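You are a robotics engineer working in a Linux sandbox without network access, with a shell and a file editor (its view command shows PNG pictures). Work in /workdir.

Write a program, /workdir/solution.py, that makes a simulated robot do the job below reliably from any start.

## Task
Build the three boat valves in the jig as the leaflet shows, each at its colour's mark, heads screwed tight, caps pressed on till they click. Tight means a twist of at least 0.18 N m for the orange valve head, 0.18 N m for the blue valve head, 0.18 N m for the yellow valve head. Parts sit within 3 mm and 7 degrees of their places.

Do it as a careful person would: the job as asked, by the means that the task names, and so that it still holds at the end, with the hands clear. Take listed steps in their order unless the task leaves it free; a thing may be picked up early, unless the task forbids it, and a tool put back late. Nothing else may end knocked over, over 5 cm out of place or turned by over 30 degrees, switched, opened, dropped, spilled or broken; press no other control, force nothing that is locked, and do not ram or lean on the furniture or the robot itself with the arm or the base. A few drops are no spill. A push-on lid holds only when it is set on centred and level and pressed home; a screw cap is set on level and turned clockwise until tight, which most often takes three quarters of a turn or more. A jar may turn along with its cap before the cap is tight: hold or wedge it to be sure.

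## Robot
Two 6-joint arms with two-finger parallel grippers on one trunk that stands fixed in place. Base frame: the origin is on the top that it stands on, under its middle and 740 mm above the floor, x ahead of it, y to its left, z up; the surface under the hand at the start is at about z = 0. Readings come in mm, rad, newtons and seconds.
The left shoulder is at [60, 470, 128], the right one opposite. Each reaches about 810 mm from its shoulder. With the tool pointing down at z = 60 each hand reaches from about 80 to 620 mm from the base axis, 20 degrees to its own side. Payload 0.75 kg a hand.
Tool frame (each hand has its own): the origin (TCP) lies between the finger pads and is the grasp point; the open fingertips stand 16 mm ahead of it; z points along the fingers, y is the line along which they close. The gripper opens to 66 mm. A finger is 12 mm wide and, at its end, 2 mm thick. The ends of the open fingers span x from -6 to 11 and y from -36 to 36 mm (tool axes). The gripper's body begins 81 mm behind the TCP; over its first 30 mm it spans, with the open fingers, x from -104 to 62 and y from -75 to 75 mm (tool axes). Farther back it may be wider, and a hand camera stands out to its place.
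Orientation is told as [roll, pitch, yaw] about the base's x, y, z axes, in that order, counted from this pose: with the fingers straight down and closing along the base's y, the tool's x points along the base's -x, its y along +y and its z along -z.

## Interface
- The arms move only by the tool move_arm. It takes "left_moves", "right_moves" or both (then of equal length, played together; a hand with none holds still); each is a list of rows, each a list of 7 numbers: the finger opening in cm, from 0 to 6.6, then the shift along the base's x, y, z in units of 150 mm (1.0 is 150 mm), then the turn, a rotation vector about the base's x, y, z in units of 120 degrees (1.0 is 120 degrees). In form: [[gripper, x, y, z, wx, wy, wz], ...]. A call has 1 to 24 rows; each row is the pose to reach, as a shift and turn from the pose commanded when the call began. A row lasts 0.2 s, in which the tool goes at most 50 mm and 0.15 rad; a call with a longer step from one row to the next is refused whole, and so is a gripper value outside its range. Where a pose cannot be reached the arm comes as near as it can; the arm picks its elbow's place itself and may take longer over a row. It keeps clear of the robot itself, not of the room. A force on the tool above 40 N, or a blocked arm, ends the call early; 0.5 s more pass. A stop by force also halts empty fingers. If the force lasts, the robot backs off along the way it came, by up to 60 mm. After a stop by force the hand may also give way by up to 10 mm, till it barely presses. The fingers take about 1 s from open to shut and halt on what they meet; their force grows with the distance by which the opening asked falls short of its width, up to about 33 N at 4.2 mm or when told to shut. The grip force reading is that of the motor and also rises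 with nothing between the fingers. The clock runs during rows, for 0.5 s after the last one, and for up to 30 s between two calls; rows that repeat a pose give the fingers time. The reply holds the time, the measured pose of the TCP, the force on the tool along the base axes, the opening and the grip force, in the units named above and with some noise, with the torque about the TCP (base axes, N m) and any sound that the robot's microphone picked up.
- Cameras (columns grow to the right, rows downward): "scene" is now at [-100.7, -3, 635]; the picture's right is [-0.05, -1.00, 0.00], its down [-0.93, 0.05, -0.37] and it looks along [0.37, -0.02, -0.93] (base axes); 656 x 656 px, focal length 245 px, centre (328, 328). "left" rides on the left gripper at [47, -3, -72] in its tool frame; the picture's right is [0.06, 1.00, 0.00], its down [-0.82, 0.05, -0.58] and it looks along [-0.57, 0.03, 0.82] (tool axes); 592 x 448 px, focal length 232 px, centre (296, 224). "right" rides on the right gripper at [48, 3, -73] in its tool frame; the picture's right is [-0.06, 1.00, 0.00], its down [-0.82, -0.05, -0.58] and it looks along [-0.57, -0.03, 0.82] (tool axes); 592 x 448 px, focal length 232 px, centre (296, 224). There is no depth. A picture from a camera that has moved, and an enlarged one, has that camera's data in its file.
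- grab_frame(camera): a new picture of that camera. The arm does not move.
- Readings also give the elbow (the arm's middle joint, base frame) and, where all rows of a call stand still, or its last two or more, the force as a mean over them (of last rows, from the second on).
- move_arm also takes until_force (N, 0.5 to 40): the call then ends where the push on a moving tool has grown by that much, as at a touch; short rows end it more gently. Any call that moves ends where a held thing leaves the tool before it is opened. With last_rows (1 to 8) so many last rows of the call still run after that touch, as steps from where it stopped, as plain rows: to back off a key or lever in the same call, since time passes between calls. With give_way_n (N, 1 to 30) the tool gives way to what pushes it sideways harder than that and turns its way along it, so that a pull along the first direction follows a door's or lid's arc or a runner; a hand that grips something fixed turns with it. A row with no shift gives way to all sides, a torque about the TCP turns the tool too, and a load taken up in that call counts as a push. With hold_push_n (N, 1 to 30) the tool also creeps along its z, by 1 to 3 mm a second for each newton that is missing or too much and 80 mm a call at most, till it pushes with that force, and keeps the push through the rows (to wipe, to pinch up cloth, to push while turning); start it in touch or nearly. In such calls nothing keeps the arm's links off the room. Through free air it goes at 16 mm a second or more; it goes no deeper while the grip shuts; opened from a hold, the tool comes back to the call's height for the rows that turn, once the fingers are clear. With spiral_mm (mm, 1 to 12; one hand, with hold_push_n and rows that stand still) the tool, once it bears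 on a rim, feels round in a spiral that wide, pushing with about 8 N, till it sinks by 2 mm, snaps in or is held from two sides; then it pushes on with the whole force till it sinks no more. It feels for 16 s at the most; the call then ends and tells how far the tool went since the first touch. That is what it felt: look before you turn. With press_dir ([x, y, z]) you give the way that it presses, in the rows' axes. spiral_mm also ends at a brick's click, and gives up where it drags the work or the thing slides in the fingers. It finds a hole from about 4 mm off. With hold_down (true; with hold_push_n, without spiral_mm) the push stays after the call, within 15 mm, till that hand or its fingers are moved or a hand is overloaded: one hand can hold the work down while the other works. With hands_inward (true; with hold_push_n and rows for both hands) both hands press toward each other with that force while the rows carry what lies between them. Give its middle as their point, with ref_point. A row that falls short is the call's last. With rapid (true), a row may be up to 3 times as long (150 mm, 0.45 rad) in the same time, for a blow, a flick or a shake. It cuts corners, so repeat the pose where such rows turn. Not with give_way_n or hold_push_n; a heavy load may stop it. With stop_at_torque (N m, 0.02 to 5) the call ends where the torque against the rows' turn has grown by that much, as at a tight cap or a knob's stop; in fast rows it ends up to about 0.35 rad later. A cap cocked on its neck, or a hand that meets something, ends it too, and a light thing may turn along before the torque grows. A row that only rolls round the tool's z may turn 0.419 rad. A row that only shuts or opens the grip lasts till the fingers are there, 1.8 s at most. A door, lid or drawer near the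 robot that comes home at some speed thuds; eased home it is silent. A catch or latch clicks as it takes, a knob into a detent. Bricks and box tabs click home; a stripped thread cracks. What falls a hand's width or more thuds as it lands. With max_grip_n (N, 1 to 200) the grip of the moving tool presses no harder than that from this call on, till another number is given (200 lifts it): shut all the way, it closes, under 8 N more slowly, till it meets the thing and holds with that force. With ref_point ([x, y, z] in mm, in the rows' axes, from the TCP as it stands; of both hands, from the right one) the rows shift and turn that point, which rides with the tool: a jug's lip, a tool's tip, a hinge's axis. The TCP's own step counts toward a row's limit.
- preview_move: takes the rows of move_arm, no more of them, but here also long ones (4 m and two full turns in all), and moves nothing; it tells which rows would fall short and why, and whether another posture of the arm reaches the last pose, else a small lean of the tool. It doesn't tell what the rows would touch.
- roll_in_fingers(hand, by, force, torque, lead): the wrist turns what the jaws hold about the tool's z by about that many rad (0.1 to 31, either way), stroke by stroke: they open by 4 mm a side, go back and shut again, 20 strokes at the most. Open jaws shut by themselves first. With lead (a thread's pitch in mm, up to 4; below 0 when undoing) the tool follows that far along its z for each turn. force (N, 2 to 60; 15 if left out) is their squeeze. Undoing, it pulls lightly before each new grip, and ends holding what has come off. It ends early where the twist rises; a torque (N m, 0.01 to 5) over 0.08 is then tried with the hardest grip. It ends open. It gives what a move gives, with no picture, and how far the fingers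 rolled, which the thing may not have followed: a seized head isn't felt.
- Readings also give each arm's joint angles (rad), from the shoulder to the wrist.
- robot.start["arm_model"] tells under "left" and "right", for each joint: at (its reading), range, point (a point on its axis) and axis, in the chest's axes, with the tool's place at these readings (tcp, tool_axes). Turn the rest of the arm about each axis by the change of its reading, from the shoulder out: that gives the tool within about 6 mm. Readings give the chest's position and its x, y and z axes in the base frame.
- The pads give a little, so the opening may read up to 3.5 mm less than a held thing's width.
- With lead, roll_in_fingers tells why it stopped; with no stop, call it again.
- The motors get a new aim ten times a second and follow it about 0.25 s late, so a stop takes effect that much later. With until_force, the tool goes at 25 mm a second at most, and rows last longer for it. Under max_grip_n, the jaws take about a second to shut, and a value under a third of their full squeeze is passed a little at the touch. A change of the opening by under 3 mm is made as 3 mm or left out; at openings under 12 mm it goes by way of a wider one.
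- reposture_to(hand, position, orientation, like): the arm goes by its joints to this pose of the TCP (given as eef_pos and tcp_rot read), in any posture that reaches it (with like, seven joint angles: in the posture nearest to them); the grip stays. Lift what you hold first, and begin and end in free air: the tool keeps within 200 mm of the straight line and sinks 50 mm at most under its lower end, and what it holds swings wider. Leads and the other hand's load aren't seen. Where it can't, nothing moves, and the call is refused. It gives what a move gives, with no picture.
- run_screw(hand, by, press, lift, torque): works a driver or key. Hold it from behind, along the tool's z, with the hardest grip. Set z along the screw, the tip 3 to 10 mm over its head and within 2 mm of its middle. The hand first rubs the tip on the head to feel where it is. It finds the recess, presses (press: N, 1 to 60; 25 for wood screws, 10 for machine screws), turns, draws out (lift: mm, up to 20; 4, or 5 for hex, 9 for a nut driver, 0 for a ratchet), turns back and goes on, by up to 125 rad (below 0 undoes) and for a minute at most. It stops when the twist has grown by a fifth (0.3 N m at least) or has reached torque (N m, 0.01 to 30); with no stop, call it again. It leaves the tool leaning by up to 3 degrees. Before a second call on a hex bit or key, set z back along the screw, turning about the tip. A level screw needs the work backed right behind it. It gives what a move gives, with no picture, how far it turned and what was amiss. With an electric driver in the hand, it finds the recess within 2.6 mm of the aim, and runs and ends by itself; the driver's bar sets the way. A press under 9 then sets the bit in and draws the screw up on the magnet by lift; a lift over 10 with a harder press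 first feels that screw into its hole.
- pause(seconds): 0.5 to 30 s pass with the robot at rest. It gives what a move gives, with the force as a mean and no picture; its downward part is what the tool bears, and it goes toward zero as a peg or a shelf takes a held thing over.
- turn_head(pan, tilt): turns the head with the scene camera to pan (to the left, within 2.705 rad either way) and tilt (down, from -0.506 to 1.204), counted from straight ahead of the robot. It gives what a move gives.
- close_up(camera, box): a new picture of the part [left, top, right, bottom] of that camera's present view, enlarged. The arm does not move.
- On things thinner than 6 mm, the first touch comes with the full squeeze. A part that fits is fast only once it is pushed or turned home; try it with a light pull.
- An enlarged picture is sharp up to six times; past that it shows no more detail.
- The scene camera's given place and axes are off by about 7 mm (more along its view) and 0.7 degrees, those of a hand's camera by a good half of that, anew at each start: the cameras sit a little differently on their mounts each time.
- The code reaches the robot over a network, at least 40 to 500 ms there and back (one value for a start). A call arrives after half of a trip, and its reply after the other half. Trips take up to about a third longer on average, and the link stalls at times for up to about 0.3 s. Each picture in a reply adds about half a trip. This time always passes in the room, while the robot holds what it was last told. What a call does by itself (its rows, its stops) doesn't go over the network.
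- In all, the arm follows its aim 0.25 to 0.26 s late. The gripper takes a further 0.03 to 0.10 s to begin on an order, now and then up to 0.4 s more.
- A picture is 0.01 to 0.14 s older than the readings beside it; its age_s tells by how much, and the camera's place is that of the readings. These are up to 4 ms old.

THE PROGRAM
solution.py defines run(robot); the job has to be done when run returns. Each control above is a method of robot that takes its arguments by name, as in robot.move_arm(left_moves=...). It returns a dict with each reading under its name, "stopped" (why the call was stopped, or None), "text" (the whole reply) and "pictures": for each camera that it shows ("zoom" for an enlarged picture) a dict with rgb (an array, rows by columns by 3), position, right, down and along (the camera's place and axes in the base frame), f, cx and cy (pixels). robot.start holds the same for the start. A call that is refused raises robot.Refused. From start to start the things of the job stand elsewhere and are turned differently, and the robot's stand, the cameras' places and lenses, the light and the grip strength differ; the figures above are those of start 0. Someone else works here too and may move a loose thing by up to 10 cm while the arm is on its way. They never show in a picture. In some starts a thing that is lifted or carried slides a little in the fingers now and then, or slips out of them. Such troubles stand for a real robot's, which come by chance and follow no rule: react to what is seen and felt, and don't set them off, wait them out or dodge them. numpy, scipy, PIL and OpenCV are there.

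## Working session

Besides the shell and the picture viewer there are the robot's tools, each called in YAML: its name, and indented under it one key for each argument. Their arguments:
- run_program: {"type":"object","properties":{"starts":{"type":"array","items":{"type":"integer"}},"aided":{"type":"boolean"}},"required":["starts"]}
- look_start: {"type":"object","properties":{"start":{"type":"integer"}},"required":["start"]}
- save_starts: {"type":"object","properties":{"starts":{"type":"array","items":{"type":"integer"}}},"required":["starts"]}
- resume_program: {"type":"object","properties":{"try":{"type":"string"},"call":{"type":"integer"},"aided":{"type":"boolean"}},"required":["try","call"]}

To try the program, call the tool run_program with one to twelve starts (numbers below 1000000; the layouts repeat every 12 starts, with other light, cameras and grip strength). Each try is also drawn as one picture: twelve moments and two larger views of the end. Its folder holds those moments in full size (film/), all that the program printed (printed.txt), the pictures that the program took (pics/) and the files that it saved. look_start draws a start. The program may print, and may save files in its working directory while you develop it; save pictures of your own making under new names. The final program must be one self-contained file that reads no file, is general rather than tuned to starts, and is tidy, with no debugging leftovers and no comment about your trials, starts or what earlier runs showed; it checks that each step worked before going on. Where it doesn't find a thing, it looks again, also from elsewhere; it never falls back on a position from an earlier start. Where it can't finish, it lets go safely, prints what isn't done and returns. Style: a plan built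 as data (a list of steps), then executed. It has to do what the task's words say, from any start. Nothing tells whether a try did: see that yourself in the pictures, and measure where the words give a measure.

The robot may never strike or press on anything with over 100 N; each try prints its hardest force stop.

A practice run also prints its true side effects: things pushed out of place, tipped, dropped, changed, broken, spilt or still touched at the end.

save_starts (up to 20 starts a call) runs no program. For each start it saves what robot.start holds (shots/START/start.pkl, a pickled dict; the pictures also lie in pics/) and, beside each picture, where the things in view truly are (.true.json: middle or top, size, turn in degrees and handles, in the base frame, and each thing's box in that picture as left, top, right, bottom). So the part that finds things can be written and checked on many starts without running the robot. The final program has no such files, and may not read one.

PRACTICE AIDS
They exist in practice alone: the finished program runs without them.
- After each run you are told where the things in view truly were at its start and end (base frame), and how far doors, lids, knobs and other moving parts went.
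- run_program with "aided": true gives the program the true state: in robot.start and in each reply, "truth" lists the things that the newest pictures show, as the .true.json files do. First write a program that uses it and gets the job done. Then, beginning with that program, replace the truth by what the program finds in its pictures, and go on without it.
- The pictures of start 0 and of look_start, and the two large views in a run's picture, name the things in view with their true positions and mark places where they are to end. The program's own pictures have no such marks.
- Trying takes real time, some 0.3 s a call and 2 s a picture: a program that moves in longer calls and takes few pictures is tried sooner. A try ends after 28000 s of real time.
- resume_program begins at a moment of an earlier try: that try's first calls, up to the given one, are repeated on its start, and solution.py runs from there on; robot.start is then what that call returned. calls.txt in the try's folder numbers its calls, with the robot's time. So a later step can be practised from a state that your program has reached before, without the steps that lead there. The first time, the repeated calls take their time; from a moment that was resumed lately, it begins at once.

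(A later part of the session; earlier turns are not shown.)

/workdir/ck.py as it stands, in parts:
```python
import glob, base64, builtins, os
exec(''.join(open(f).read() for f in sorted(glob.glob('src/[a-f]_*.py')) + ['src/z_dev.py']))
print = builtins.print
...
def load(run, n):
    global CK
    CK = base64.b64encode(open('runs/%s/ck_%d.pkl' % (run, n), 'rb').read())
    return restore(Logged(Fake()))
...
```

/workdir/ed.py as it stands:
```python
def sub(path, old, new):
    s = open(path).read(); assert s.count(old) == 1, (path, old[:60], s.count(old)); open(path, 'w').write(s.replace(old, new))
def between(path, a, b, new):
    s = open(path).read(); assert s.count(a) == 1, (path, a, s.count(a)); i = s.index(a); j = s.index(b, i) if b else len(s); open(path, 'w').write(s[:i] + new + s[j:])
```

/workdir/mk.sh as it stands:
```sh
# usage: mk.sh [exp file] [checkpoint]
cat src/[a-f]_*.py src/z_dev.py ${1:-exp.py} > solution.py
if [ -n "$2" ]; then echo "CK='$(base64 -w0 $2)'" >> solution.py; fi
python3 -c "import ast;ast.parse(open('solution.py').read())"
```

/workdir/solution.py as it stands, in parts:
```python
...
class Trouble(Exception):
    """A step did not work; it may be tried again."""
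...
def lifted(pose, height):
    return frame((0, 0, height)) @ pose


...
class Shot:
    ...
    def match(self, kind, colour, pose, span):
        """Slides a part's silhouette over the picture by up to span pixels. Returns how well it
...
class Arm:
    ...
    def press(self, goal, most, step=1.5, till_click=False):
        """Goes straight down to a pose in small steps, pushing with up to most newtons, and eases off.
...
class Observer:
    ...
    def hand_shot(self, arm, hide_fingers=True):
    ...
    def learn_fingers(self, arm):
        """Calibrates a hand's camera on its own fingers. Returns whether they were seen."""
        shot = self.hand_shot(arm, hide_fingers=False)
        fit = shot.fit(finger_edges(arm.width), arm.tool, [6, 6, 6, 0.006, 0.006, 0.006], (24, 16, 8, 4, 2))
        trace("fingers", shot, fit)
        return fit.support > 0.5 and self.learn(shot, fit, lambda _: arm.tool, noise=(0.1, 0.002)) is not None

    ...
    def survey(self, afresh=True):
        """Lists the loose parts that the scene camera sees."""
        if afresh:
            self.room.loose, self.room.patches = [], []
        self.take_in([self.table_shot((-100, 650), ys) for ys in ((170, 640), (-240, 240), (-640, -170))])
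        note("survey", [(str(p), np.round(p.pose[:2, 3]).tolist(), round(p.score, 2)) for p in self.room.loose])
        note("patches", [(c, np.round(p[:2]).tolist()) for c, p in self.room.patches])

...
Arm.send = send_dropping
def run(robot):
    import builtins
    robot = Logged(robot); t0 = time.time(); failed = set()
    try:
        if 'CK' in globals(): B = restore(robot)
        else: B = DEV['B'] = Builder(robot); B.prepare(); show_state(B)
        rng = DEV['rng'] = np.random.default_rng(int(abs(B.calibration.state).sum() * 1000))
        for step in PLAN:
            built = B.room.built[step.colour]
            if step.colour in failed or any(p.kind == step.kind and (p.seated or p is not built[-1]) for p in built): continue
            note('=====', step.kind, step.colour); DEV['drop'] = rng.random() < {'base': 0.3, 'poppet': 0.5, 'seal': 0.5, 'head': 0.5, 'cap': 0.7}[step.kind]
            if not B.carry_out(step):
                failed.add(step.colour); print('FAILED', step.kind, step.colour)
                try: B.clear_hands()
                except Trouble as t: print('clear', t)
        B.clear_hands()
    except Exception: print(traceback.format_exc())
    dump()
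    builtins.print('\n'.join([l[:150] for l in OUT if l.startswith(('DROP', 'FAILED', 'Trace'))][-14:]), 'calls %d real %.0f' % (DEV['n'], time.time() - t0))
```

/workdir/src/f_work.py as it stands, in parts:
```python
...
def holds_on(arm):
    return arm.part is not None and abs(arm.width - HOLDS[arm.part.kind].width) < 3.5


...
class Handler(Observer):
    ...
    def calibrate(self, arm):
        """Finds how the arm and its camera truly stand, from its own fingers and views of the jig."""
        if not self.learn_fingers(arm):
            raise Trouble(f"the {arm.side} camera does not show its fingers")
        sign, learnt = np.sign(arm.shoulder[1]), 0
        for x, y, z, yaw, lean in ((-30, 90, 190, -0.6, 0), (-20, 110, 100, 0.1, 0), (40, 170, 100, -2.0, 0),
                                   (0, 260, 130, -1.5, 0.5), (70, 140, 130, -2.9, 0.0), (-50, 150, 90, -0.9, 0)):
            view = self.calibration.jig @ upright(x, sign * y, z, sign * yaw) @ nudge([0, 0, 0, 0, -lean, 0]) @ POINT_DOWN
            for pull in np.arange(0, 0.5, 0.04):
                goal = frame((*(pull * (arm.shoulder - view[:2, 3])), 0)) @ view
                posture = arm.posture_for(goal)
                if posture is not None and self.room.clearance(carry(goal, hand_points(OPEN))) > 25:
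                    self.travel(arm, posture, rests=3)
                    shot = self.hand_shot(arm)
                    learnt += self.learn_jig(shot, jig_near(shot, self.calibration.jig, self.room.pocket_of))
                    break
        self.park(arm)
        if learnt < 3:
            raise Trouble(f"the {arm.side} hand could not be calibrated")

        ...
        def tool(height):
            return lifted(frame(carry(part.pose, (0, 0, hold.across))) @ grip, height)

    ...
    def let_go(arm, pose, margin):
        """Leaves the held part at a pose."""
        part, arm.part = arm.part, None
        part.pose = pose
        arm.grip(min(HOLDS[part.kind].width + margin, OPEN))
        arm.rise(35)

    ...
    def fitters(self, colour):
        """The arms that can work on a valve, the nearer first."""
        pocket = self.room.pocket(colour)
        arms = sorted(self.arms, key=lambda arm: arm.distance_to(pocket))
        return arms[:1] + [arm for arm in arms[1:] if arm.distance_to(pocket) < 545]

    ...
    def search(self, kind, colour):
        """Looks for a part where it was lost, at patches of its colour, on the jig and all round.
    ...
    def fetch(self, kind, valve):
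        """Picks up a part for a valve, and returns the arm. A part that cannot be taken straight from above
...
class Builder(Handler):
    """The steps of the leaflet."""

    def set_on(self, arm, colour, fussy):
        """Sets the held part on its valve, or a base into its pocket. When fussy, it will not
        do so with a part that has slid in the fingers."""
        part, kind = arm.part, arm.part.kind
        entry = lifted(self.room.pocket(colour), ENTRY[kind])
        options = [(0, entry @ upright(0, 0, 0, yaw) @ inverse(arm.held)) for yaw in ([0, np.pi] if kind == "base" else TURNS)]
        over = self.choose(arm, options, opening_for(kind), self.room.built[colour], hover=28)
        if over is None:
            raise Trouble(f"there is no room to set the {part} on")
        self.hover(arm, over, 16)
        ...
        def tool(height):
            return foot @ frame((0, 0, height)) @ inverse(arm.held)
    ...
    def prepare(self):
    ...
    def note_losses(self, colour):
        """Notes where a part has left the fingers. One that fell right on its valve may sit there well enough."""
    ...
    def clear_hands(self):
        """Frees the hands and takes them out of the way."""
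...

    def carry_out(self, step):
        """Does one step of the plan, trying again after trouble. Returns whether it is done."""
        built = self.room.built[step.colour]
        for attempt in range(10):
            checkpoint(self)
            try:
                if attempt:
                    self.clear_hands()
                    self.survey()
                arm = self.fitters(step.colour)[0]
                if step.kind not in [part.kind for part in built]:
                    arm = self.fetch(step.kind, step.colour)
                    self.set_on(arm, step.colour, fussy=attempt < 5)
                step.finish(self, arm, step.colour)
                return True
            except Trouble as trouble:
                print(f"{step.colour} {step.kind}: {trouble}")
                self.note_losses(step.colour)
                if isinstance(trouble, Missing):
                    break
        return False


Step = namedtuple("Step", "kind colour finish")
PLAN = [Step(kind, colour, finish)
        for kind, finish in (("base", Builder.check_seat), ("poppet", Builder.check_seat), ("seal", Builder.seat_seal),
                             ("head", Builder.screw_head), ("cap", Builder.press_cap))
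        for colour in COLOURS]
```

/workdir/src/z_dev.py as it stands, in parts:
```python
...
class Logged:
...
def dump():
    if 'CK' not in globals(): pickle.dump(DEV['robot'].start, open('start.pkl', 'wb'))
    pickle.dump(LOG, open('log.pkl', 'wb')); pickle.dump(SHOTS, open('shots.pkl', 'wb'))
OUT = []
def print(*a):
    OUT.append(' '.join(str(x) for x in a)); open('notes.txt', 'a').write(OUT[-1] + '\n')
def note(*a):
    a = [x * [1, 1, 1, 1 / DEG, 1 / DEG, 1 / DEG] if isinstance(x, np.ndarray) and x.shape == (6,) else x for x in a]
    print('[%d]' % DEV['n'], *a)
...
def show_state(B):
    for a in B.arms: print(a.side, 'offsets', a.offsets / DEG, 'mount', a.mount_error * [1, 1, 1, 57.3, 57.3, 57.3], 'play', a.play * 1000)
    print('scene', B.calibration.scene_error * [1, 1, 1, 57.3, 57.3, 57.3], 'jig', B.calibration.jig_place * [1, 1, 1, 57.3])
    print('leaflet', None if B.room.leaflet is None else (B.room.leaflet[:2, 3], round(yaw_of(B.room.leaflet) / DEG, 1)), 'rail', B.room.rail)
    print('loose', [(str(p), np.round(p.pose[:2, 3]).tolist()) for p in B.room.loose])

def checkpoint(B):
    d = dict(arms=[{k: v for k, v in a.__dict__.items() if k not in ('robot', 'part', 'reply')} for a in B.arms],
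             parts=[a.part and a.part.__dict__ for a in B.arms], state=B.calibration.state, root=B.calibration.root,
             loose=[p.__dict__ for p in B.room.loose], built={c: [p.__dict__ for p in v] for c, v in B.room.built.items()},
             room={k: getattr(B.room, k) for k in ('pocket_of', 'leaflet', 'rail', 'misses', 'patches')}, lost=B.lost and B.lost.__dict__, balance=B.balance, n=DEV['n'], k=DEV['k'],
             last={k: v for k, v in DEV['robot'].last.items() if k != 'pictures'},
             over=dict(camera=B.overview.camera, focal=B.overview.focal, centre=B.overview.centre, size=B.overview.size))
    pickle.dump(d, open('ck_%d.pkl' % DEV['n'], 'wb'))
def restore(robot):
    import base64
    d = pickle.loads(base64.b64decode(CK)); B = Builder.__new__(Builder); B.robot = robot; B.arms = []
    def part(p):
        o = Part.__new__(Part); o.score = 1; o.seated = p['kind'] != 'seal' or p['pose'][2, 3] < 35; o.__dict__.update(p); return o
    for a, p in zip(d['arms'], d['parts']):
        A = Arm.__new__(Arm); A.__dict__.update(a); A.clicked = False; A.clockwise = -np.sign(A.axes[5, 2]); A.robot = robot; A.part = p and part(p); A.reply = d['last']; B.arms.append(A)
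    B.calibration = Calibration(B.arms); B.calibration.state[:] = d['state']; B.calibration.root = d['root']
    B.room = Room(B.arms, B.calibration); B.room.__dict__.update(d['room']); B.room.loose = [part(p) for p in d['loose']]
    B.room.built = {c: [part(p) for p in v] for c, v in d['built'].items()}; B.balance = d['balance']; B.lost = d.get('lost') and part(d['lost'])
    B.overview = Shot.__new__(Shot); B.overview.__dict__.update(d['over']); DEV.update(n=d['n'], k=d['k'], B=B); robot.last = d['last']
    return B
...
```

```bash
cd /workdir && python3 - <<'EOF'
from ed import *
F='src/f_work.py'
between(F,'    def carry_out(self, step):','Step = namedtuple','''    def retire(self):
        """Ends the work with the hands empty and clear. What cannot be put down elsewhere is lowered where it is."""
        for attempt in range(3):
            try:
                for arm in self.arms:
                    if attempt and holds_on(arm):
                        arm.press(lifted(arm.tool, -arm.tool[2, 3]), 5, 4.0)
                        self.let_go(arm, arm.tool @ arm.held, 14)
                return self.clear_hands()
            except Trouble as trouble:
                print(f"Clearing the hands: {trouble}")

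    def carry_out(self, step):
        """Does one step of the plan, trying again after trouble. Returns whether it is done."""
        built = self.room.built[step.colour]
        for attempt in range(10):
            checkpoint(self)
            try:
                if self.upset:
                    self.clear_hands()
                    self.survey()
                    self.upset = False
                arm = self.fitters(step.colour)[0]
                if step.kind not in [part.kind for part in built]:
                    arm = self.fetch(step.kind, step.colour)
                    self.set_on(arm, step.colour, fussy=attempt < 5)
                step.finish(self, arm, step.colour)
                return True
            except Trouble as trouble:
                print(f"The {step.colour} valve's {step.kind}, attempt {attempt + 1}: {trouble}")
                self.upset = True
                self.note_losses(step.colour)
                if isinstance(trouble, Missing):
                    break
        return False

    def work_through(self, steps):
        """Does steps in their order, but none on a valve whose step before is not done. Returns those left."""
        left = []
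        for step in steps:
            note("=====", step.kind, step.colour)
            if step.colour in [other.colour for other in left] or not self.carry_out(step):
                left.append(step)
        return left


# ------------------------------------------------------------------ the plan

# A step fetches a part, sets it on the valve of a colour, and finishes it off and checks it.
''')
open(F,'a').write('''

def run(robot):
    builder, undone = Builder(robot), PLAN
    try:
        builder.prepare()
        for _ in range(2):
            undone = builder.work_through(undone)
    except Trouble as trouble:
        print(f"The work cannot begin: {trouble}")
    builder.retire()
    for step in undone:
        print(f"Not done: the {step.colour} valve's {step.kind}")
    if not undone:
        print("All three valves are built.")
''')
sub(F,'''    """The steps of the leaflet."""
''','''    """The steps of the leaflet."""

    upset = False
''')
sub(F,'''        if not self.learn_fingers(arm):
            raise Trouble(f"the {arm.side} camera does not show its fingers")
        sign, learnt = np.sign(arm.shoulder[1]), 0
''','''        sign, fingers, learnt = np.sign(arm.shoulder[1]), self.learn_fingers(arm), 0
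''')
sub(F,'''                    shot = self.hand_shot(arm)
                    learnt +=''','''                    fingers = fingers or self.learn_fingers(arm)
                    shot = self.hand_shot(arm)
                    learnt +=''')
sub(F,'        if learnt < 3:','        if learnt < 3 or not fingers:')
sub('src/z_dev.py',"lost=B.lost and B.lost.__dict__,","lost=B.lost and B.lost.__dict__, upset=B.upset,")
sub('src/z_dev.py',"B.lost = d.get('lost') and part(d['lost'])","B.lost = d.get('lost') and part(d['lost']); B.upset = d.get('upset', True)")
EOF
cat > final.py <<'EOF'
"""Builds the tidy solution.py out of src/ (drops the development lines)."""
import glob, re, ast
text = ''.join(open(p).read() for p in sorted(glob.glob('src/[a-f]_*.py')))
lines = [l for l in text.split('\n') if not re.match(r'\s*(note|trace|checkpoint)\(', l) and not l.endswith('# dev')]
text = '\n'.join(lines); ast.parse(text)
assert not re.search(r'(?<![\w.])(note|checkpoint|stack|force)\(', text), re.search(r'(?<![\w.])(note|checkpoint|stack|force)\(.*', text)
open('solution.py', 'w').write(text)
print(len(lines), 'lines; longest', max(map(len, lines)))
EOF
cat > exp_full.py <<'EOF'
def run(robot):
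    import builtins
    robot = Logged(robot); t0 = time.time(); undone = PLAN
    try:
        if 'CK' in globals(): B = restore(robot)
        else: B = DEV['B'] = Builder(robot); B.prepare(); show_state(B)
        undone = [s for s in PLAN if not any(p.kind == s.kind and (p.seated or p is not B.room.built[s.colour][-1]) for p in B.room.built[s.colour])]
        for _ in range(2): undone = B.work_through(undone)
        B.retire()
    except Exception: print(traceback.format_exc())
    dump()
    builtins.print('\n'.join([l[:150] for l in OUT if l.startswith(('The ', 'Clearing', 'DROP', 'Trace'))][-14:]), 'undone', [s[:2] for s in undone], 'calls %d real %.0f' % (DEV['n'], time.time() - t0))
EOF
python3 final.py && tail -40 solution.py
```

```text
1806 lines; longest 127
            except Trouble as trouble:
                print(f"The {step.colour} valve's {step.kind}, attempt {attempt + 1}: {trouble}")
                self.upset = True
                self.note_losses(step.colour)
                if isinstance(trouble, Missing):
                    break
        return False

    def work_through(self, steps):
        """Does steps in their order, but none on a valve whose step before is not done. Returns those left."""
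        left = []
        for step in steps:
            if step.colour in [other.colour for other in left] or not self.carry_out(step):
                left.append(step)
        return left


# ------------------------------------------------------------------ the plan

# A step fetches a part, sets it on the valve of a colour, and finishes it off and checks it.
Step = namedtuple("Step", "kind colour finish")
PLAN = [Step(kind, colour, finish)
        for kind, finish in (("base", Builder.check_seat), ("poppet", Builder.check_seat), ("seal", Builder.seat_seal),
                             ("head", Builder.screw_head), ("cap", Builder.press_cap))
        for colour in COLOURS]


def run(robot):
    builder, undone = Builder(robot), PLAN
    try:
        builder.prepare()
        for _ in range(2):
            undone = builder.work_through(undone)
    except Trouble as trouble:
        print(f"The work cannot begin: {trouble}")
    builder.retire()
    for step in undone:
        print(f"Not done: the {step.colour} valve's {step.kind}")
    if not undone:
        print("All three valves are built.")
```

run_program:
  starts: [24,25,26,27,28,29,30,31]

```text
start 24: the program ran to its end; ended at 1960 s after 1530 calls; force stops 0; side effects: none; picture: runs/029_start24/film.png
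truly, at the start (base frame, mm): orange valve base middle [385.0, 188.0, 17.0], turned -25.0 degrees; white poppet middle [172.0, 328.0, 13.0], turned 159.0 degrees; black seal middle [459.0, 332.0, 4.0], turned -30.0 degrees; blue valve base middle [271.0, 82.0, 17.0], turned -100.0 degrees; white poppet middle [537.0, 220.0, 13.0], turned -67.0 degrees; black seal middle [183.0, -89.0, 4.0], turned 14.0 degrees; yellow valve base middle [321.0, 298.0, 17.0], turned -136.0 degrees; white poppet middle [357.0, -106.0, 13.0], turned 150.0 degrees; black seal middle [446.0, 32.0, 4.0], turned 75.0 degrees; orange valve head middle [374.0, -223.0, 14.0], turned 15.0 degrees; orange dust cap middle [185.0, -406.0, 8.0], turned -57.0 degrees; blue valve head middle [95.0, -220.0, 14.0], turned -54.0 degrees; blue dust cap middle [365.0, -407.0, 8.0], turned 79.0 degrees; yellow valve head middle [416.0, -337.0, 14.0], turned 126.0 degrees; yellow dust cap middle [286.0, -435.0, 8.0], turned -5.0 degrees; leaflet middle [626.0, -37.0, 133.0], turned -87.0 degrees
truly, at the end (base frame, mm): orange valve base middle [270.0, -6.0, 30.0], turned -90.0 degrees; black seal middle [270.0, -101.0, 35.0], turned -96.0 degrees; blue valve base middle [270.0, -101.0, 30.0], turned -90.0 degrees; white poppet middle [270.0, -197.0, 46.0], turned 171.0 degrees; yellow valve base middle [270.0, -196.0, 30.0], turned 90.0 degrees; black seal middle [295.0, -152.0, 24.0], turned -173.0 degrees; orange valve head middle [270.0, -6.0, 53.0], turned 41.0 degrees; orange dust cap middle [270.0, -6.0, 63.0], turned -25.0 degrees; blue valve head middle [270.0, -101.0, 53.0], turned -75.0 degrees; blue dust cap middle [270.0, -101.0, 63.0], turned 131.0 degrees; yellow valve head middle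 [416.0, -337.0, 14.0], turned 126.0 degrees; yellow dust cap middle [286.0, -435.0, 8.0], turned -5.0 degrees
The blue valve's seal, attempt 1: the right hand was stopped: stopped in row 17 (right hand): the held thing left the tool; the commanded pose is now the measured one
The blue valve's seal, attempt 2: the left hand was stopped: stopped in row 7 (left hand): the held thing left the tool; the commanded pose is now the measured one
The yellow valve's seal, attempt 1: no seal for the yellow valve is to be seen
The yellow valve's seal, attempt 1: no seal for the yellow valve is to be seen
Not done: the yellow valve's seal
Not done: the yellow valve's head
Not done: the yellow valve's cap

start 25: the program ran to its end; ended at 2000 s after 1348 calls; force stops 0; side effects: none; picture: runs/029_start25/film.png
truly, at the start (base frame, mm): orange valve base middle [181.0, 94.0, 17.0], turned 12.0 degrees; white poppet middle [413.0, 131.0, 13.0], turned -43.0 degrees; black seal middle [359.0, 285.0, 4.0], turned 55.0 degrees; blue valve base middle [532.0, 446.0, 17.0], turned 129.0 degrees; white poppet middle [431.0, 204.0, 13.0], turned -2.0 degrees; black seal middle [375.0, 47.0, 4.0], turned -4.0 degrees; yellow valve base middle [227.0, 264.0, 17.0], turned 141.0 degrees; white poppet middle [343.0, 401.0, 13.0], turned -50.0 degrees; black seal middle [265.0, 361.0, 4.0], turned -143.0 degrees; orange valve head middle [381.0, -145.0, 14.0], turned -168.0 degrees; orange dust cap middle [251.0, -276.0, 8.0], turned 128.0 degrees; blue valve head middle [112.0, -260.0, 14.0], turned 113.0 degrees; blue dust cap middle [320.0, -331.0, 8.0], turned 118.0 degrees; yellow valve head middle [169.0, -182.0, 14.0], turned -100.0 degrees; yellow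 dust cap middle [159.0, -347.0, 8.0], turned -61.0 degrees; leaflet middle [630.0, -6.0, 133.0], turned -91.0 degrees
truly, at the end (base frame, mm): orange valve base middle [269.0, 95.0, 30.0], turned -91.0 degrees; black seal middle [270.0, -1.0, 35.0], turned 26.0 degrees; blue valve base middle [271.0, 0.0, 30.0], turned 90.0 degrees; white poppet middle [271.0, 0.0, 46.0], turned -49.0 degrees; black seal middle [270.0, -96.0, 35.0], turned 22.0 degrees; yellow valve base middle [270.0, -95.0, 30.0], turned 90.0 degrees; black seal middle [269.0, 96.0, 35.0], turned 173.0 degrees; orange valve head middle [269.0, 95.0, 53.0], turned -128.0 degrees; orange dust cap middle [269.0, 95.0, 63.0], turned 173.0 degrees; blue valve head middle [271.0, 0.0, 53.0], turned 122.0 degrees; blue dust cap middle [271.0, 0.0, 63.0], turned 157.0 degrees; yellow valve head middle [270.0, -95.0, 53.0], turned -119.0 degrees; yellow dust cap middle [270.0, -95.0, 63.0], turned -60.0 degrees
The blue valve's head, attempt 1: the blue head has slid in the fingers
All three valves are built.

start 26: the program ran to its end; ended at 1719 s after 1188 calls; force stops 0; side effects: none; picture: runs/029_start26/film.png
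truly, at the start (base frame, mm): orange valve base middle [382.0, 276.0, 17.0], turned -100.0 degrees; white poppet middle [399.0, 415.0, 13.0], turned 161.0 degrees; black seal middle [91.0, -32.0, 4.0], turned 149.0 degrees; blue valve base middle [383.0, -41.0, 17.0], turned -83.0 degrees; white poppet middle [234.0, 326.0, 13.0], turned -1.0 degrees; black seal middle [204.0, 265.0, 4.0], turned -75.0 degrees; yellow valve base middle [358.0, 77.0, 17.0], turned 100.0 degrees; white poppet middle [141.0, 133.0, 13.0], turned -99.0 degrees; black seal middle [203.0, 485.0, 4.0], turned 132.0 degrees; orange valve head middle [412.0, -150.0, 14.0], turned -31.0 degrees; orange dust cap middle [360.0, -398.0, 8.0], turned 108.0 degrees; blue valve head middle [191.0, -181.0, 14.0], turned 107.0 degrees; blue dust cap middle [587.0, -304.0, 8.0], turned 35.0 degrees; yellow valve head middle [420.0, -252.0, 14.0], turned -90.0 degrees; yellow dust cap middle [164.0, -334.0, 8.0], turned -152.0 degrees; leaflet middle [602.0, -10.0, 133.0], turned -84.0 degrees
truly, at the end (base frame, mm): orange valve base middle [271.0, 94.0, 30.0], turned -90.0 degrees; white poppet middle [272.0, 0.0, 46.0], turned 106.0 degrees; black seal middle [271.0, -95.0, 35.0], turned 119.0 degrees; blue valve base middle [270.0, 0.0, 30.0], turned -90.0 degrees; black seal middle [271.0, 0.0, 35.0], turned -63.0 degrees; yellow valve base middle [270.0, -95.0, 30.0], turned 89.0 degrees; black seal middle [270.0, 95.0, 35.0], turned 11.0 degrees; orange valve head middle [271.0, 94.0, 53.0], turned -36.0 degrees; orange dust cap middle [271.0, 94.0, 63.0], turned -163.0 degrees; blue valve head middle [270.0, 0.0, 53.0], turned 104.0 degrees; blue dust cap middle [270.0, 0.0, 63.0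], turned -158.0 degrees; yellow valve head middle [270.0, -95.0, 53.0], turned -72.0 degrees; yellow dust cap middle [270.0, -95.0, 63.0], turned -152.0 degrees
The blue valve's base, attempt 1: the blue base does not go into place
The blue valve's seal, attempt 1: the black seal is not where it was
All three valves are built.

start 27: the program ran to its end; ended at 2041 s after 1481 calls; force stops 0; side effects: none; picture: runs/029_start27/film.png
truly, at the start (base frame, mm): orange valve base middle [135.0, -49.0, 17.0], turned -92.0 degrees; white poppet middle [420.0, 127.0, 13.0], turned 115.0 degrees; black seal middle [404.0, 200.0, 4.0], turned 0.0 degrees; blue valve base middle [228.0, 358.0, 17.0], turned 135.0 degrees; white poppet middle [333.0, 109.0, 13.0], turned 58.0 degrees; black seal middle [236.0, 209.0, 4.0], turned -28.0 degrees; yellow valve base middle [437.0, -1.0, 17.0], turned 25.0 degrees; white poppet middle [452.0, 341.0, 13.0], turned 42.0 degrees; black seal middle [386.0, 313.0, 4.0], turned -152.0 degrees; orange valve head middle [426.0, -218.0, 14.0], turned 78.0 degrees; orange dust cap middle [441.0, -449.0, 8.0], turned 41.0 degrees; blue valve head middle [194.0, -294.0, 14.0], turned -176.0 degrees; blue dust cap middle [287.0, -297.0, 8.0], turned -94.0 degrees; yellow valve head middle [165.0, -199.0, 14.0], turned 71.0 degrees; yellow dust cap middle [227.0, -412.0, 8.0], turned 29.0 degrees; leaflet middle [619.0, -101.0, 133.0], turned -89.0 degrees
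truly, at the end (base frame, mm): orange valve base middle [270.0, 45.0, 30.0], turned -91.0 degrees; white poppet middle [269.0, -146.0, 46.0], turned 75.0 degrees; black seal middle [270.0, -50.0, 35.0], turned -56.0 degrees; blue valve base middle [270.0, -51.0, 30.0], turned 90.0 degrees; white poppet middle [271.0, -50.0, 46.0], turned 47.0 degrees; yellow valve base middle [269.0, -146.0, 30.0], turned 90.0 degrees; black seal middle [269.0, -146.0, 35.0], turned 136.0 degrees; orange valve head middle [270.0, 45.0, 53.0], turned 101.0 degrees; orange dust cap middle [270.0, 45.0, 63.0], turned 132.0 degrees; blue valve head middle [270.0, -51.0, 53.0], turned 179.0 degrees; blue dust cap middle [270.0, -51.0, 63.0], turned -79.0 degrees; yellow valve head middle [269.0, -146.0, 53.0], turned 66.0 degrees; yellow dust cap middle [269.0, -146.0, 63.0], turned 73.0 degrees
The yellow valve's base, attempt 1: the yellow base does not go into place
The yellow valve's cap, attempt 1: the yellow cap has slid in the fingers
All three valves are built.

start 28: the program ran to its end; ended at 2159 s after 1359 calls; force stops 0; side effects: none; picture: runs/029_start28/film.png
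truly, at the start (base frame, mm): orange valve base middle [442.0, 187.0, 17.0], turned -1.0 degrees; white poppet middle [110.0, 292.0, 13.0], turned 70.0 degrees; black seal middle [174.0, 85.0, 4.0], turned 11.0 degrees; blue valve base middle [358.0, -36.0, 17.0], turned 179.0 degrees; white poppet middle [278.0, 323.0, 13.0], turned 178.0 degrees; black seal middle [447.0, 286.0, 4.0], turned -169.0 degrees; yellow valve base middle [200.0, 486.0, 17.0], turned -115.0 degrees; white poppet middle [440.0, 83.0, 13.0], turned 108.0 degrees; black seal middle [559.0, 421.0, 4.0], turned -139.0 degrees; orange valve head middle [380.0, -122.0, 14.0], turned -73.0 degrees; orange dust cap middle [322.0, -267.0, 8.0], turned 89.0 degrees; blue valve head middle [90.0, -72.0, 14.0], turned 66.0 degrees; blue dust cap middle [482.0, -224.0, 8.0], turned 145.0 degrees; yellow valve head middle [187.0, -21.0, 14.0], turned -11.0 degrees; yellow dust cap middle [200.0, -188.0, 8.0], turned -134.0 degrees; leaflet middle [605.0, 51.0, 133.0], turned -88.0 degrees
truly, at the end (base frame, mm): orange valve base middle [270.0, 145.0, 30.0], turned 89.0 degrees; black seal middle [270.0, 146.0, 35.0], turned 27.0 degrees; blue valve base middle [270.0, 50.0, 30.0], turned 89.0 degrees; black seal middle [270.0, 51.0, 35.0], turned -140.0 degrees; yellow valve base middle [269.0, -46.0, 30.0], turned 90.0 degrees; white poppet middle [269.0, -45.0, 46.0], turned 91.0 degrees; black seal middle [269.0, -45.0, 35.0], turned 142.0 degrees; orange valve head middle [270.0, 145.0, 53.0], turned -82.0 degrees; orange dust cap middle [270.0, 145.0, 63.0], turned 147.0 degrees; blue valve head middle [270.0, 50.0, 53.0], turned 102.0 degrees; blue dust cap middle [270.0, 50.0, 63.0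], turned -96.0 degrees; yellow valve head middle [269.0, -46.0, 53.0], turned 42.0 degrees; yellow dust cap middle [269.0, -46.0, 63.0], turned -135.0 degrees
All three valves are built.

start 29: the program ran to its end; ended at 2482 s after 1437 calls; force stops 0; side effects: none; picture: runs/029_start29/film.png
truly, at the start (base frame, mm): orange valve base middle [351.0, 259.0, 17.0], turned -23.0 degrees; white poppet middle [454.0, 484.0, 13.0], turned -180.0 degrees; black seal middle [233.0, 236.0, 4.0], turned 144.0 degrees; blue valve base middle [370.0, -78.0, 17.0], turned 69.0 degrees; white poppet middle [187.0, 90.0, 13.0], turned 92.0 degrees; black seal middle [406.0, 120.0, 4.0], turned 22.0 degrees; yellow valve base middle [122.0, 6.0, 17.0], turned 98.0 degrees; white poppet middle [210.0, 168.0, 13.0], turned 119.0 degrees; black seal middle [494.0, 340.0, 4.0], turned 39.0 degrees; orange valve head middle [412.0, -170.0, 14.0], turned 41.0 degrees; orange dust cap middle [369.0, -313.0, 8.0], turned -34.0 degrees; blue valve head middle [34.0, -94.0, 14.0], turned -65.0 degrees; blue dust cap middle [487.0, -258.0, 8.0], turned -134.0 degrees; yellow valve head middle [284.0, -197.0, 14.0], turned -83.0 degrees; yellow dust cap middle [220.0, -275.0, 8.0], turned -89.0 degrees; leaflet middle [602.0, 1.0, 133.0], turned -91.0 degrees
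truly, at the end (base frame, mm): orange valve base middle [270.0, 95.0, 30.0], turned -91.0 degrees; black seal middle [269.0, 96.0, 35.0], turned 140.0 degrees; blue valve base middle [269.0, 0.0, 30.0], turned 90.0 degrees; white poppet middle [269.0, -1.0, 46.0], turned 123.0 degrees; black seal middle [269.0, 0.0, 35.0], turned 7.0 degrees; yellow valve base middle [269.0, -96.0, 30.0], turned 90.0 degrees; black seal middle [269.0, -96.0, 35.0], turned -45.0 degrees; orange valve head middle [270.0, 95.0, 53.0], turned 66.0 degrees; orange dust cap middle [270.0, 95.0, 63.0], turned 26.0 degrees; blue valve head middle [269.0, 0.0, 53.0], turned -24.0 degrees; blue dust cap middle [269.0, 0.0, 63.0], turned -14.0 degrees; yellow valve head middle [269.0, -96.0, 53.0], turned -90.0 degrees; yellow dust cap middle [269.0, -96.0, 63.0], turned -72.0 degrees
The orange valve's base, attempt 1: the orange base is not where it was
The yellow valve's base, attempt 1: the yellow base does not go into place
The yellow valve's base, attempt 2: the yellow base does not go into place
The yellow valve's base, attempt 3: the yellow base does not go into place
The yellow valve's seal, attempt 1: the right hand was stopped: stopped in row 4 (right hand): the held thing left the tool; the commanded pose is now the measured one
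All three valves are built.

start 30: the program ran to its end; ended at 1740 s after 1183 calls; force stops 0; side effects: none; picture: runs/029_start30/film.png
truly, at the start (base frame, mm): orange valve base middle [162.0, -8.0, 17.0], turned 168.0 degrees; white poppet middle [93.0, 50.0, 13.0], turned -37.0 degrees; black seal middle [218.0, 313.0, 4.0], turned 16.0 degrees; blue valve base middle [363.0, 84.0, 17.0], turned -155.0 degrees; white poppet middle [444.0, 42.0, 13.0], turned -129.0 degrees; black seal middle [290.0, 469.0, 4.0], turned -115.0 degrees; yellow valve base middle [157.0, 227.0, 17.0], turned 176.0 degrees; white poppet middle [489.0, 325.0, 13.0], turned -138.0 degrees; black seal middle [429.0, 366.0, 4.0], turned -92.0 degrees; orange valve head middle [397.0, -51.0, 14.0], turned 42.0 degrees; orange dust cap middle [279.0, -303.0, 8.0], turned -80.0 degrees; blue valve head middle [77.0, -120.0, 14.0], turned -69.0 degrees; blue dust cap middle [463.0, -301.0, 8.0], turned 121.0 degrees; yellow valve head middle [216.0, -262.0, 14.0], turned -88.0 degrees; yellow dust cap middle [365.0, -341.0, 8.0], turned 101.0 degrees; leaflet middle [621.0, 26.0, 133.0], turned -93.0 degrees
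truly, at the end (base frame, mm): orange valve base middle [270.0, 95.0, 30.0], turned -91.0 degrees; black seal middle [270.0, 96.0, 35.0], turned 0.0 degrees; blue valve base middle [271.0, 0.0, 30.0], turned -90.0 degrees; black seal middle [271.0, 0.0, 35.0], turned 171.0 degrees; yellow valve base middle [271.0, -94.0, 30.0], turned -90.0 degrees; white poppet middle [271.0, 0.0, 46.0], turned 108.0 degrees; black seal middle [271.0, -94.0, 35.0], turned -169.0 degrees; orange valve head middle [270.0, 95.0, 53.0], turned 33.0 degrees; orange dust cap middle [270.0, 95.0, 63.0], turned -35.0 degrees; blue valve head middle [271.0, 0.0, 53.0], turned -74.0 degrees; blue dust cap middle [271.0, 0.0, 63.0], turned 151.0 degrees; yellow valve head middle [271.0, -94.0, 53.0], turned -94.0 degrees; yellow dust cap middle [271.0, -94.0, 63.0], turned 133.0 degrees
All three valves are built.

start 31: the program ran to its end; ended at 1888 s after 1400 calls; force stops 0; side effects: none; picture: runs/029_start31/film.png
truly, at the start (base frame, mm): orange valve base middle [465.0, 202.0, 17.0], turned 104.0 degrees; white poppet middle [394.0, 267.0, 13.0], turned 176.0 degrees; black seal middle [590.0, 259.0, 4.0], turned -115.0 degrees; blue valve base middle [151.0, -105.0, 17.0], turned 109.0 degrees; white poppet middle [428.0, -89.0, 13.0], turned -126.0 degrees; black seal middle [169.0, 337.0, 4.0], turned -160.0 degrees; yellow valve base middle [197.0, 187.0, 17.0], turned -59.0 degrees; white poppet middle [295.0, 113.0, 13.0], turned 125.0 degrees; black seal middle [374.0, 89.0, 4.0], turned -24.0 degrees; orange valve head middle [404.0, -208.0, 14.0], turned -113.0 degrees; orange dust cap middle [245.0, -441.0, 8.0], turned 107.0 degrees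; blue valve head middle [157.0, -220.0, 14.0], turned 117.0 degrees; blue dust cap middle [261.0, -560.0, 8.0], turned 130.0 degrees; yellow valve head middle [350.0, -335.0, 14.0], turned -7.0 degrees; yellow dust cap middle [129.0, -307.0, 8.0], turned 101.0 degrees; leaflet middle [609.0, -76.0, 133.0], turned -90.0 degrees
truly, at the end (base frame, mm): orange valve base middle [270.0, -6.0, 30.0], turned 90.0 degrees; black seal middle [270.0, -196.0, 35.0], turned -59.0 degrees; blue valve base middle [170.0, -104.0, 17.0], turned 111.0 degrees; black seal middle [169.0, -105.0, 22.0], turned -164.0 degrees; yellow valve base middle [269.0, -196.0, 30.0], turned -90.0 degrees; orange valve head middle [270.0, -6.0, 53.0], turned -89.0 degrees; orange dust cap middle [270.0, -6.0, 63.0], turned 152.0 degrees; blue valve head middle [170.0, -104.0, 46.0], turned 113.0 degrees; blue dust cap middle [261.0, -560.0, 8.0], turned 130.0 degrees; yellow valve head middle [269.0, -196.0, 53.0], turned 4.0 degrees; yellow dust cap middle [269.0, -196.0, 63.0], turned 86.0 degrees
The yellow valve's seal, attempt 1: the right hand was stopped: stopped in row 3 (right hand): the held thing left the tool; the commanded pose is now the measured one
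The orange valve's head, attempt 1: the orange head has slid in the fingers
The blue valve's head, attempt 1: the blue head does not go into place
The blue valve's head, attempt 2: no head for the blue valve is to be seen
The yellow valve's head, attempt 1: the yellow head has slid in the fingers
The blue valve's head, attempt 1: no head for the blue valve is to be seen
Not done: the blue valve's head
Not done: the blue valve's cap
```

```bash
cd /workdir && ls runs/029_start31 | head -20 && ls runs/029_start31/pics | wc -l && head -5 runs/029_start31/calls.txt | cut -c1-400 && cat runs/029_start31/printed.txt | cut -c1-300
```

```text
calls.txt
film
film.png
pics
printed.txt
solution.py
496
1 4.0 s move_arm
2 6.1 s move_arm
3 7.4 s turn_head
4 7.5 s grab_frame
5 7.8 s close_up
The yellow valve's seal, attempt 1: the right hand was stopped: stopped in row 3 (right hand): the held thing left the tool; the commanded pose is now the measured one
The orange valve's head, attempt 1: the orange head has slid in the fingers
The blue valve's head, attempt 1: the blue head does not go into place
The blue valve's head, attempt 2: no head for the blue valve is to be seen
The yellow valve's head, attempt 1: the yellow head has slid in the fingers
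The blue valve's head, attempt 1: no head for the blue valve is to be seen
Not done: the blue valve's head
Not done: the blue valve's cap
```

View /workdir/runs/029_start31/film.png

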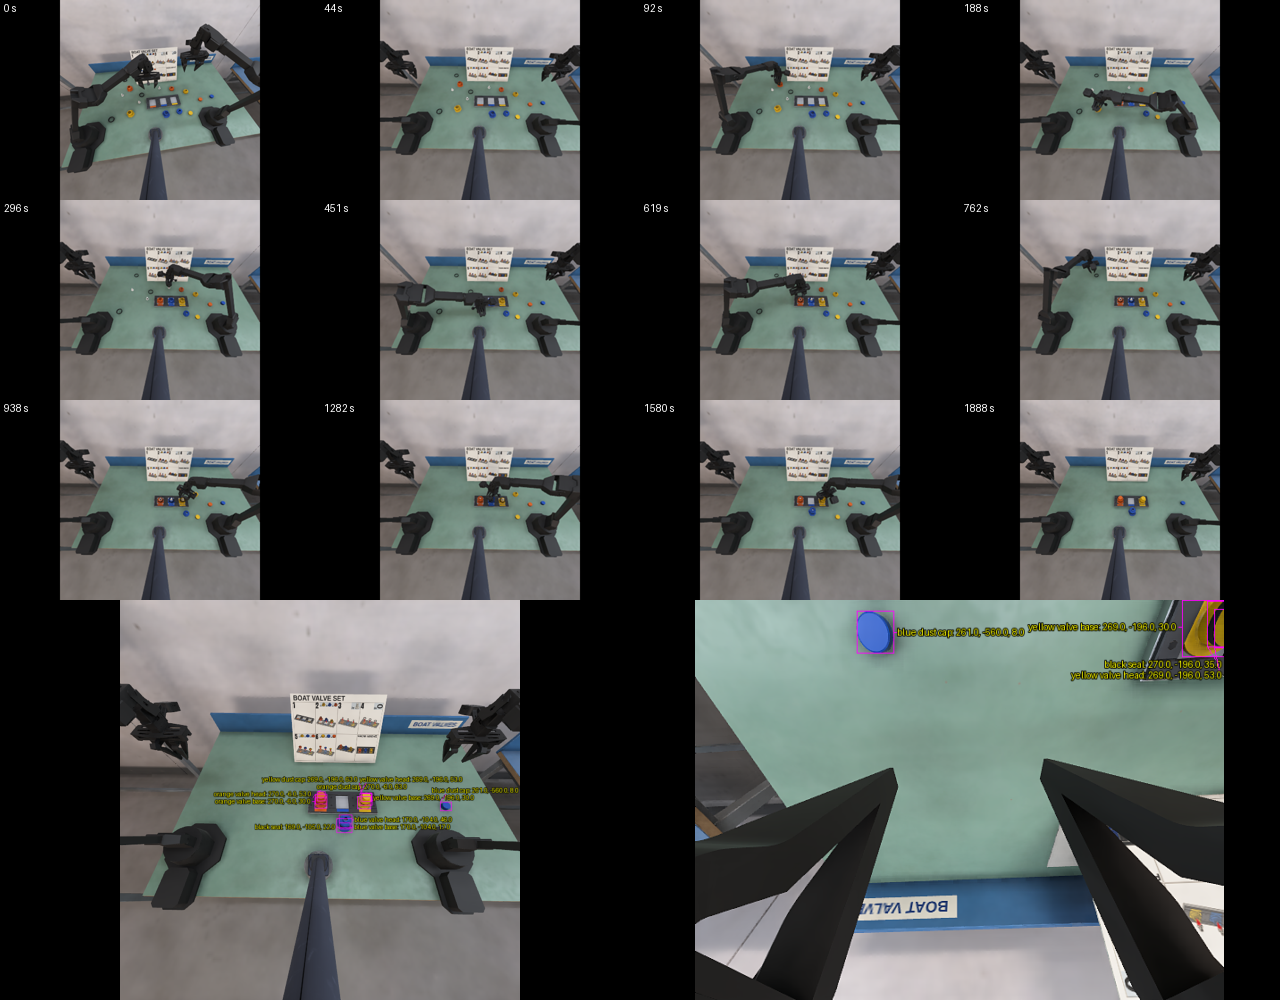

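```bash
cd /workdir && ls runs/029_start31/pics | sed -n 1,6p; cat runs/029_start31/pics/$(ls runs/029_start31/pics | grep json | sed -n 100p) | cut -c1-600; python3 - <<'EOF'
import glob,json,os
fs=sorted(glob.glob('runs/029_start31/pics/*.json'))
out=[]
for f in fs:
    d=json.load(open(f)); 
    out.append((os.path.basename(f)[:-5],[round(x) for x in d['position']]))
print([o for o in out][130:185])
EOF
awk '$2>1120 && $2<1400 {printf "%s:%s:%s ", $1,$2,substr($4,1,4)}' runs/029_start31/calls.txt
```

```text
000_left.json
000_left.png
000_right.json
000_right.png
000_scene.json
000_scene.png
{"position": [235.3, -229.0, 157.8], "right": [-0.6603, 0.7507, 0.0195], "down": [0.6245, 0.5345, 0.5695], "along": [0.417, 0.3882, -0.8218], "f": 232.1, "cx": 296.0, "cy": 224.0, "age_s": 0.027}
[('1406_right', [251, -307, 285]), ('1407_zoom', [-90, 0, 644]), ('1408_zoom', [-90, 0, 644]), ('1409_zoom', [-90, 0, 644]), ('1412_left', [253, 632, 278]), ('1413_zoom', [-90, 0, 644]), ('1414_zoom', [-90, 0, 644]), ('1415_zoom', [-90, 0, 644]), ('1418_right', [252, -630, 284]), ('1419_zoom', [-90, 0, 644]), ('1420_zoom', [-90, 0, 644]), ('1421_zoom', [-90, 0, 644]), ('1424_left', [108, 223, 279]), ('1425_zoom', [-90, 0, 644]), ('1426_zoom', [-90, 0, 644]), ('1427_zoom', [-90, 0, 644]), ('1430_right', [102, -222, 283]), ('1431_zoom', [-90, 0, 644]), ('1432_zoom', [-90, 0, 644]), ('1433_zoom', [-90, 0, 644]), ('1436_left', [105, 715, 280]), ('1437_zoom', [-90, 0, 644]), ('1438_zoom', [-90, 0, 644]), ('1439_zoom', [-90, 0, 644]), ('1443_right', [104, -714, 281]), ('1444_zoom', [-90, 0, 644]), ('1445_zoom', [-90, 0, 644]), ('1446_zoom', [-90, 0, 644]), ('1452_right', [261, -34, 202]), ('1454_right', [274, 23, 206]), ('1458_right', [286, -129, 201]), ('1460_right', [244, -88, 204]), ('1464_right',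 [283, -223, 201]), ('1466_right', [242, -180, 202]), ('153_right', [242, -142, 158]), ('157_right', [174, 100, 134]), ('159_right', [180, 107, 92]), ('173_right', [174, 104, 79]), ('175_zoom', [-90, 0, 644]), ('194_right', [122, -134, 170]), ('196_right', [125, -136, 135]), ('203_right', [122, -136, 113]), ('208_right', [245, -238, 147]), ('235_right', [245, -240, 159]), ('239_right', [418, -139, 162]), ('241_right', [415, -135, 124]), ('261_right', [414, -136, 109]), ('266_right', [250, -50, 175]), ('288_right', [244, -47, 173]), ('291_right', [264, 49, 153]), ('293_right', [265, 55, 110]), ('300_right', [262, 54, 87]), ('302_zoom', [-90, 0, 644]), ('321_right', [154, -91, 166]), ('323_right', [153, -91, 126])]
839:1121.1:move 840:1122.4:move 841:1123.6:move 842:1124.9:move 843:1126.2:move 844:1127.4:move 845:1128.7:move 846:1130.0:move 847:1131.2:move 848:1132.5:move 849:1133.7:move 850:1135.0:move 851:1136.3:move 852:1137.5:move 853:1138.8:move 854:1140.1:move 855:1141.3:move 856:1142.6:move 857:1143.9:move 858:1145.2:move 859:1146.4:move 860:1147.7:move 861:1148.9:move 862:1150.2:move 863:1151.5:move 864:1152.7:move 865:1153.6:move 866:1155.8:move 867:1162.0:move 868:1166.3:move 869:1167.2:move 870:1169.5:move 871:1171.0:move 872:1174.4:move 873:1174.6:grab 874:1176.8:move 875:1178.0:move 876:1179.3:move 877:1180.5:move 878:1181.8:move 879:1182.9:move 880:1184.1:move 881:1185.4:move 882:1186.7:move 883:1187.9:move 884:1189.2:move 885:1190.5:move 886:1191.7:move 887:1193.0:move 888:1194.2:move 889:1195.5:move 890:1196.8:move 891:1198.0:move 892:1198.9:move 893:1201.0:move 894:1205.6:move 895:1209.9:move 896:1210.7:move 897:1213.0:move 898:1214.5:move 899:1218.0:move 900:1218.1:grab 901:1220.7:move 902:1222.0:move 903:1223.3:move 904:1224.5:move 905:1225.8:move 906:1227.0:move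 907:1228.3:move 908:1229.6:move 909:1230.4:move 910:1232.5:move 911:1238.0:move 912:1239.8:move 913:1241.0:move 914:1242.1:move 915:1243.2:move 916:1244.2:move 917:1245.3:move 918:1246.4:move 919:1247.4:move 920:1248.3:move 921:1249.9:move 922:1251.4:move 923:1251.5:grab 924:1251.9:prev 925:1255.0:move 926:1255.2:grab 927:1256.8:move 928:1256.9:grab 929:1259.5:move 930:1260.7:move 931:1262.0:move 932:1263.3:move 933:1264.5:move 934:1265.4:move 935:1267.1:move 936:1267.2:grab 937:1268.8:move 938:1269.0:prev 939:1272.1:move 940:1273.3:move 941:1273.5:grab 942:1274.9:move 943:1276.2:move 944:1277.4:move 945:1278.7:move 946:1279.8:move 947:1281.0:move 948:1282.3:move 949:1283.5:move 950:1284.8:move 951:1286.1:move 952:1287.3:move 953:1288.6:move 954:1289.8:move 955:1291.1:move 956:1292.4:move 957:1293.6:move 958:1294.9:move 959:1296.0:move 960:1297.2:move 961:1298.5:move 962:1299.7:move 963:1301.0:move 964:1302.3:move 965:1303.5:move 966:1304.8:move 967:1306.1:move 968:1307.3:move 969:1308.6:move 970:1309.8:move 971:1310.9:move 972:1312.1:move 973:1313.4:move 974:1314.7:move 975:1315.9:move 976:1317.0:move 977:1318.3:move 978:1318.4:clos 979:1320.3:prev 980:1323.0:move 981:1324.3:move 982:1326.4:move 983:1327.3:move 984:1329.6:move 985:1331.0:move 986:1335.1:move 987:1335.3:clos 988:1335.5:clos 989:1335.8:clos 990:1336.6:prev 991:1340.5:move 992:1342.1:move 993:1342.3:grab 994:1344.2:move 995:1344.4:grab 996:1349.3:move 997:1351.0:move 998:1351.1:grab 999:1351.4:clos 1000:1351.6:clos 1001:1351.9:clos 1002:1353.4:move 1003:1355.1:move 1004:1355.2:grab 1005:1355.5:clos 1006:1355.8:clos 1007:1356.1:clos 1008:1357.6:move 1009:1360.3:move 1010:1360.4:grab 1011:1360.7:clos 1012:1361.0:clos 1013:1361.2:clos 1014:1364.0:move 1015:1366.7:move 1016:1366.8:grab 1017:1367.1:clos 1018:1367.4:clos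 1019:1367.6:clos 1020:1370.4:move 1021:1373.3:move 1022:1373.4:grab 1023:1373.7:clos 1024:1374.0:clos 1025:1374.2:clos 1026:1377.0:move 1027:1379.7:move 1028:1379.8:grab 1029:1380.1:clos 1030:1380.4:clos 1031:1380.6:clos 1032:1383.4:move 1033:1387.7:move 1034:1387.8:grab 1035:1388.2:clos 1036:1388.5:clos 1037:1388.7:clos 1038:1393.1:move 1039:1397.3:move 1040:1397.5:grab 1041:1397.8:clos 1042:1398.1:clos 1043:1398.3:clos 
```

```bash
cd /workdir && sh mk.sh exp_full.py && cat pr.sh ev.sh
```

```text
sed -e "s/'//g; s/\.0\([],]\)/\1/g; s/  */ /g; s/\[ /[/g" runs/$1*/notes.txt | cut -c1-${2:-170}
# usage: ev.sh run pattern before after [width]
sh pr.sh $1 ${5:-200} | grep -v "#.* jig\|jig off\|base off" | grep -B$3 -A$4 "$2"
```

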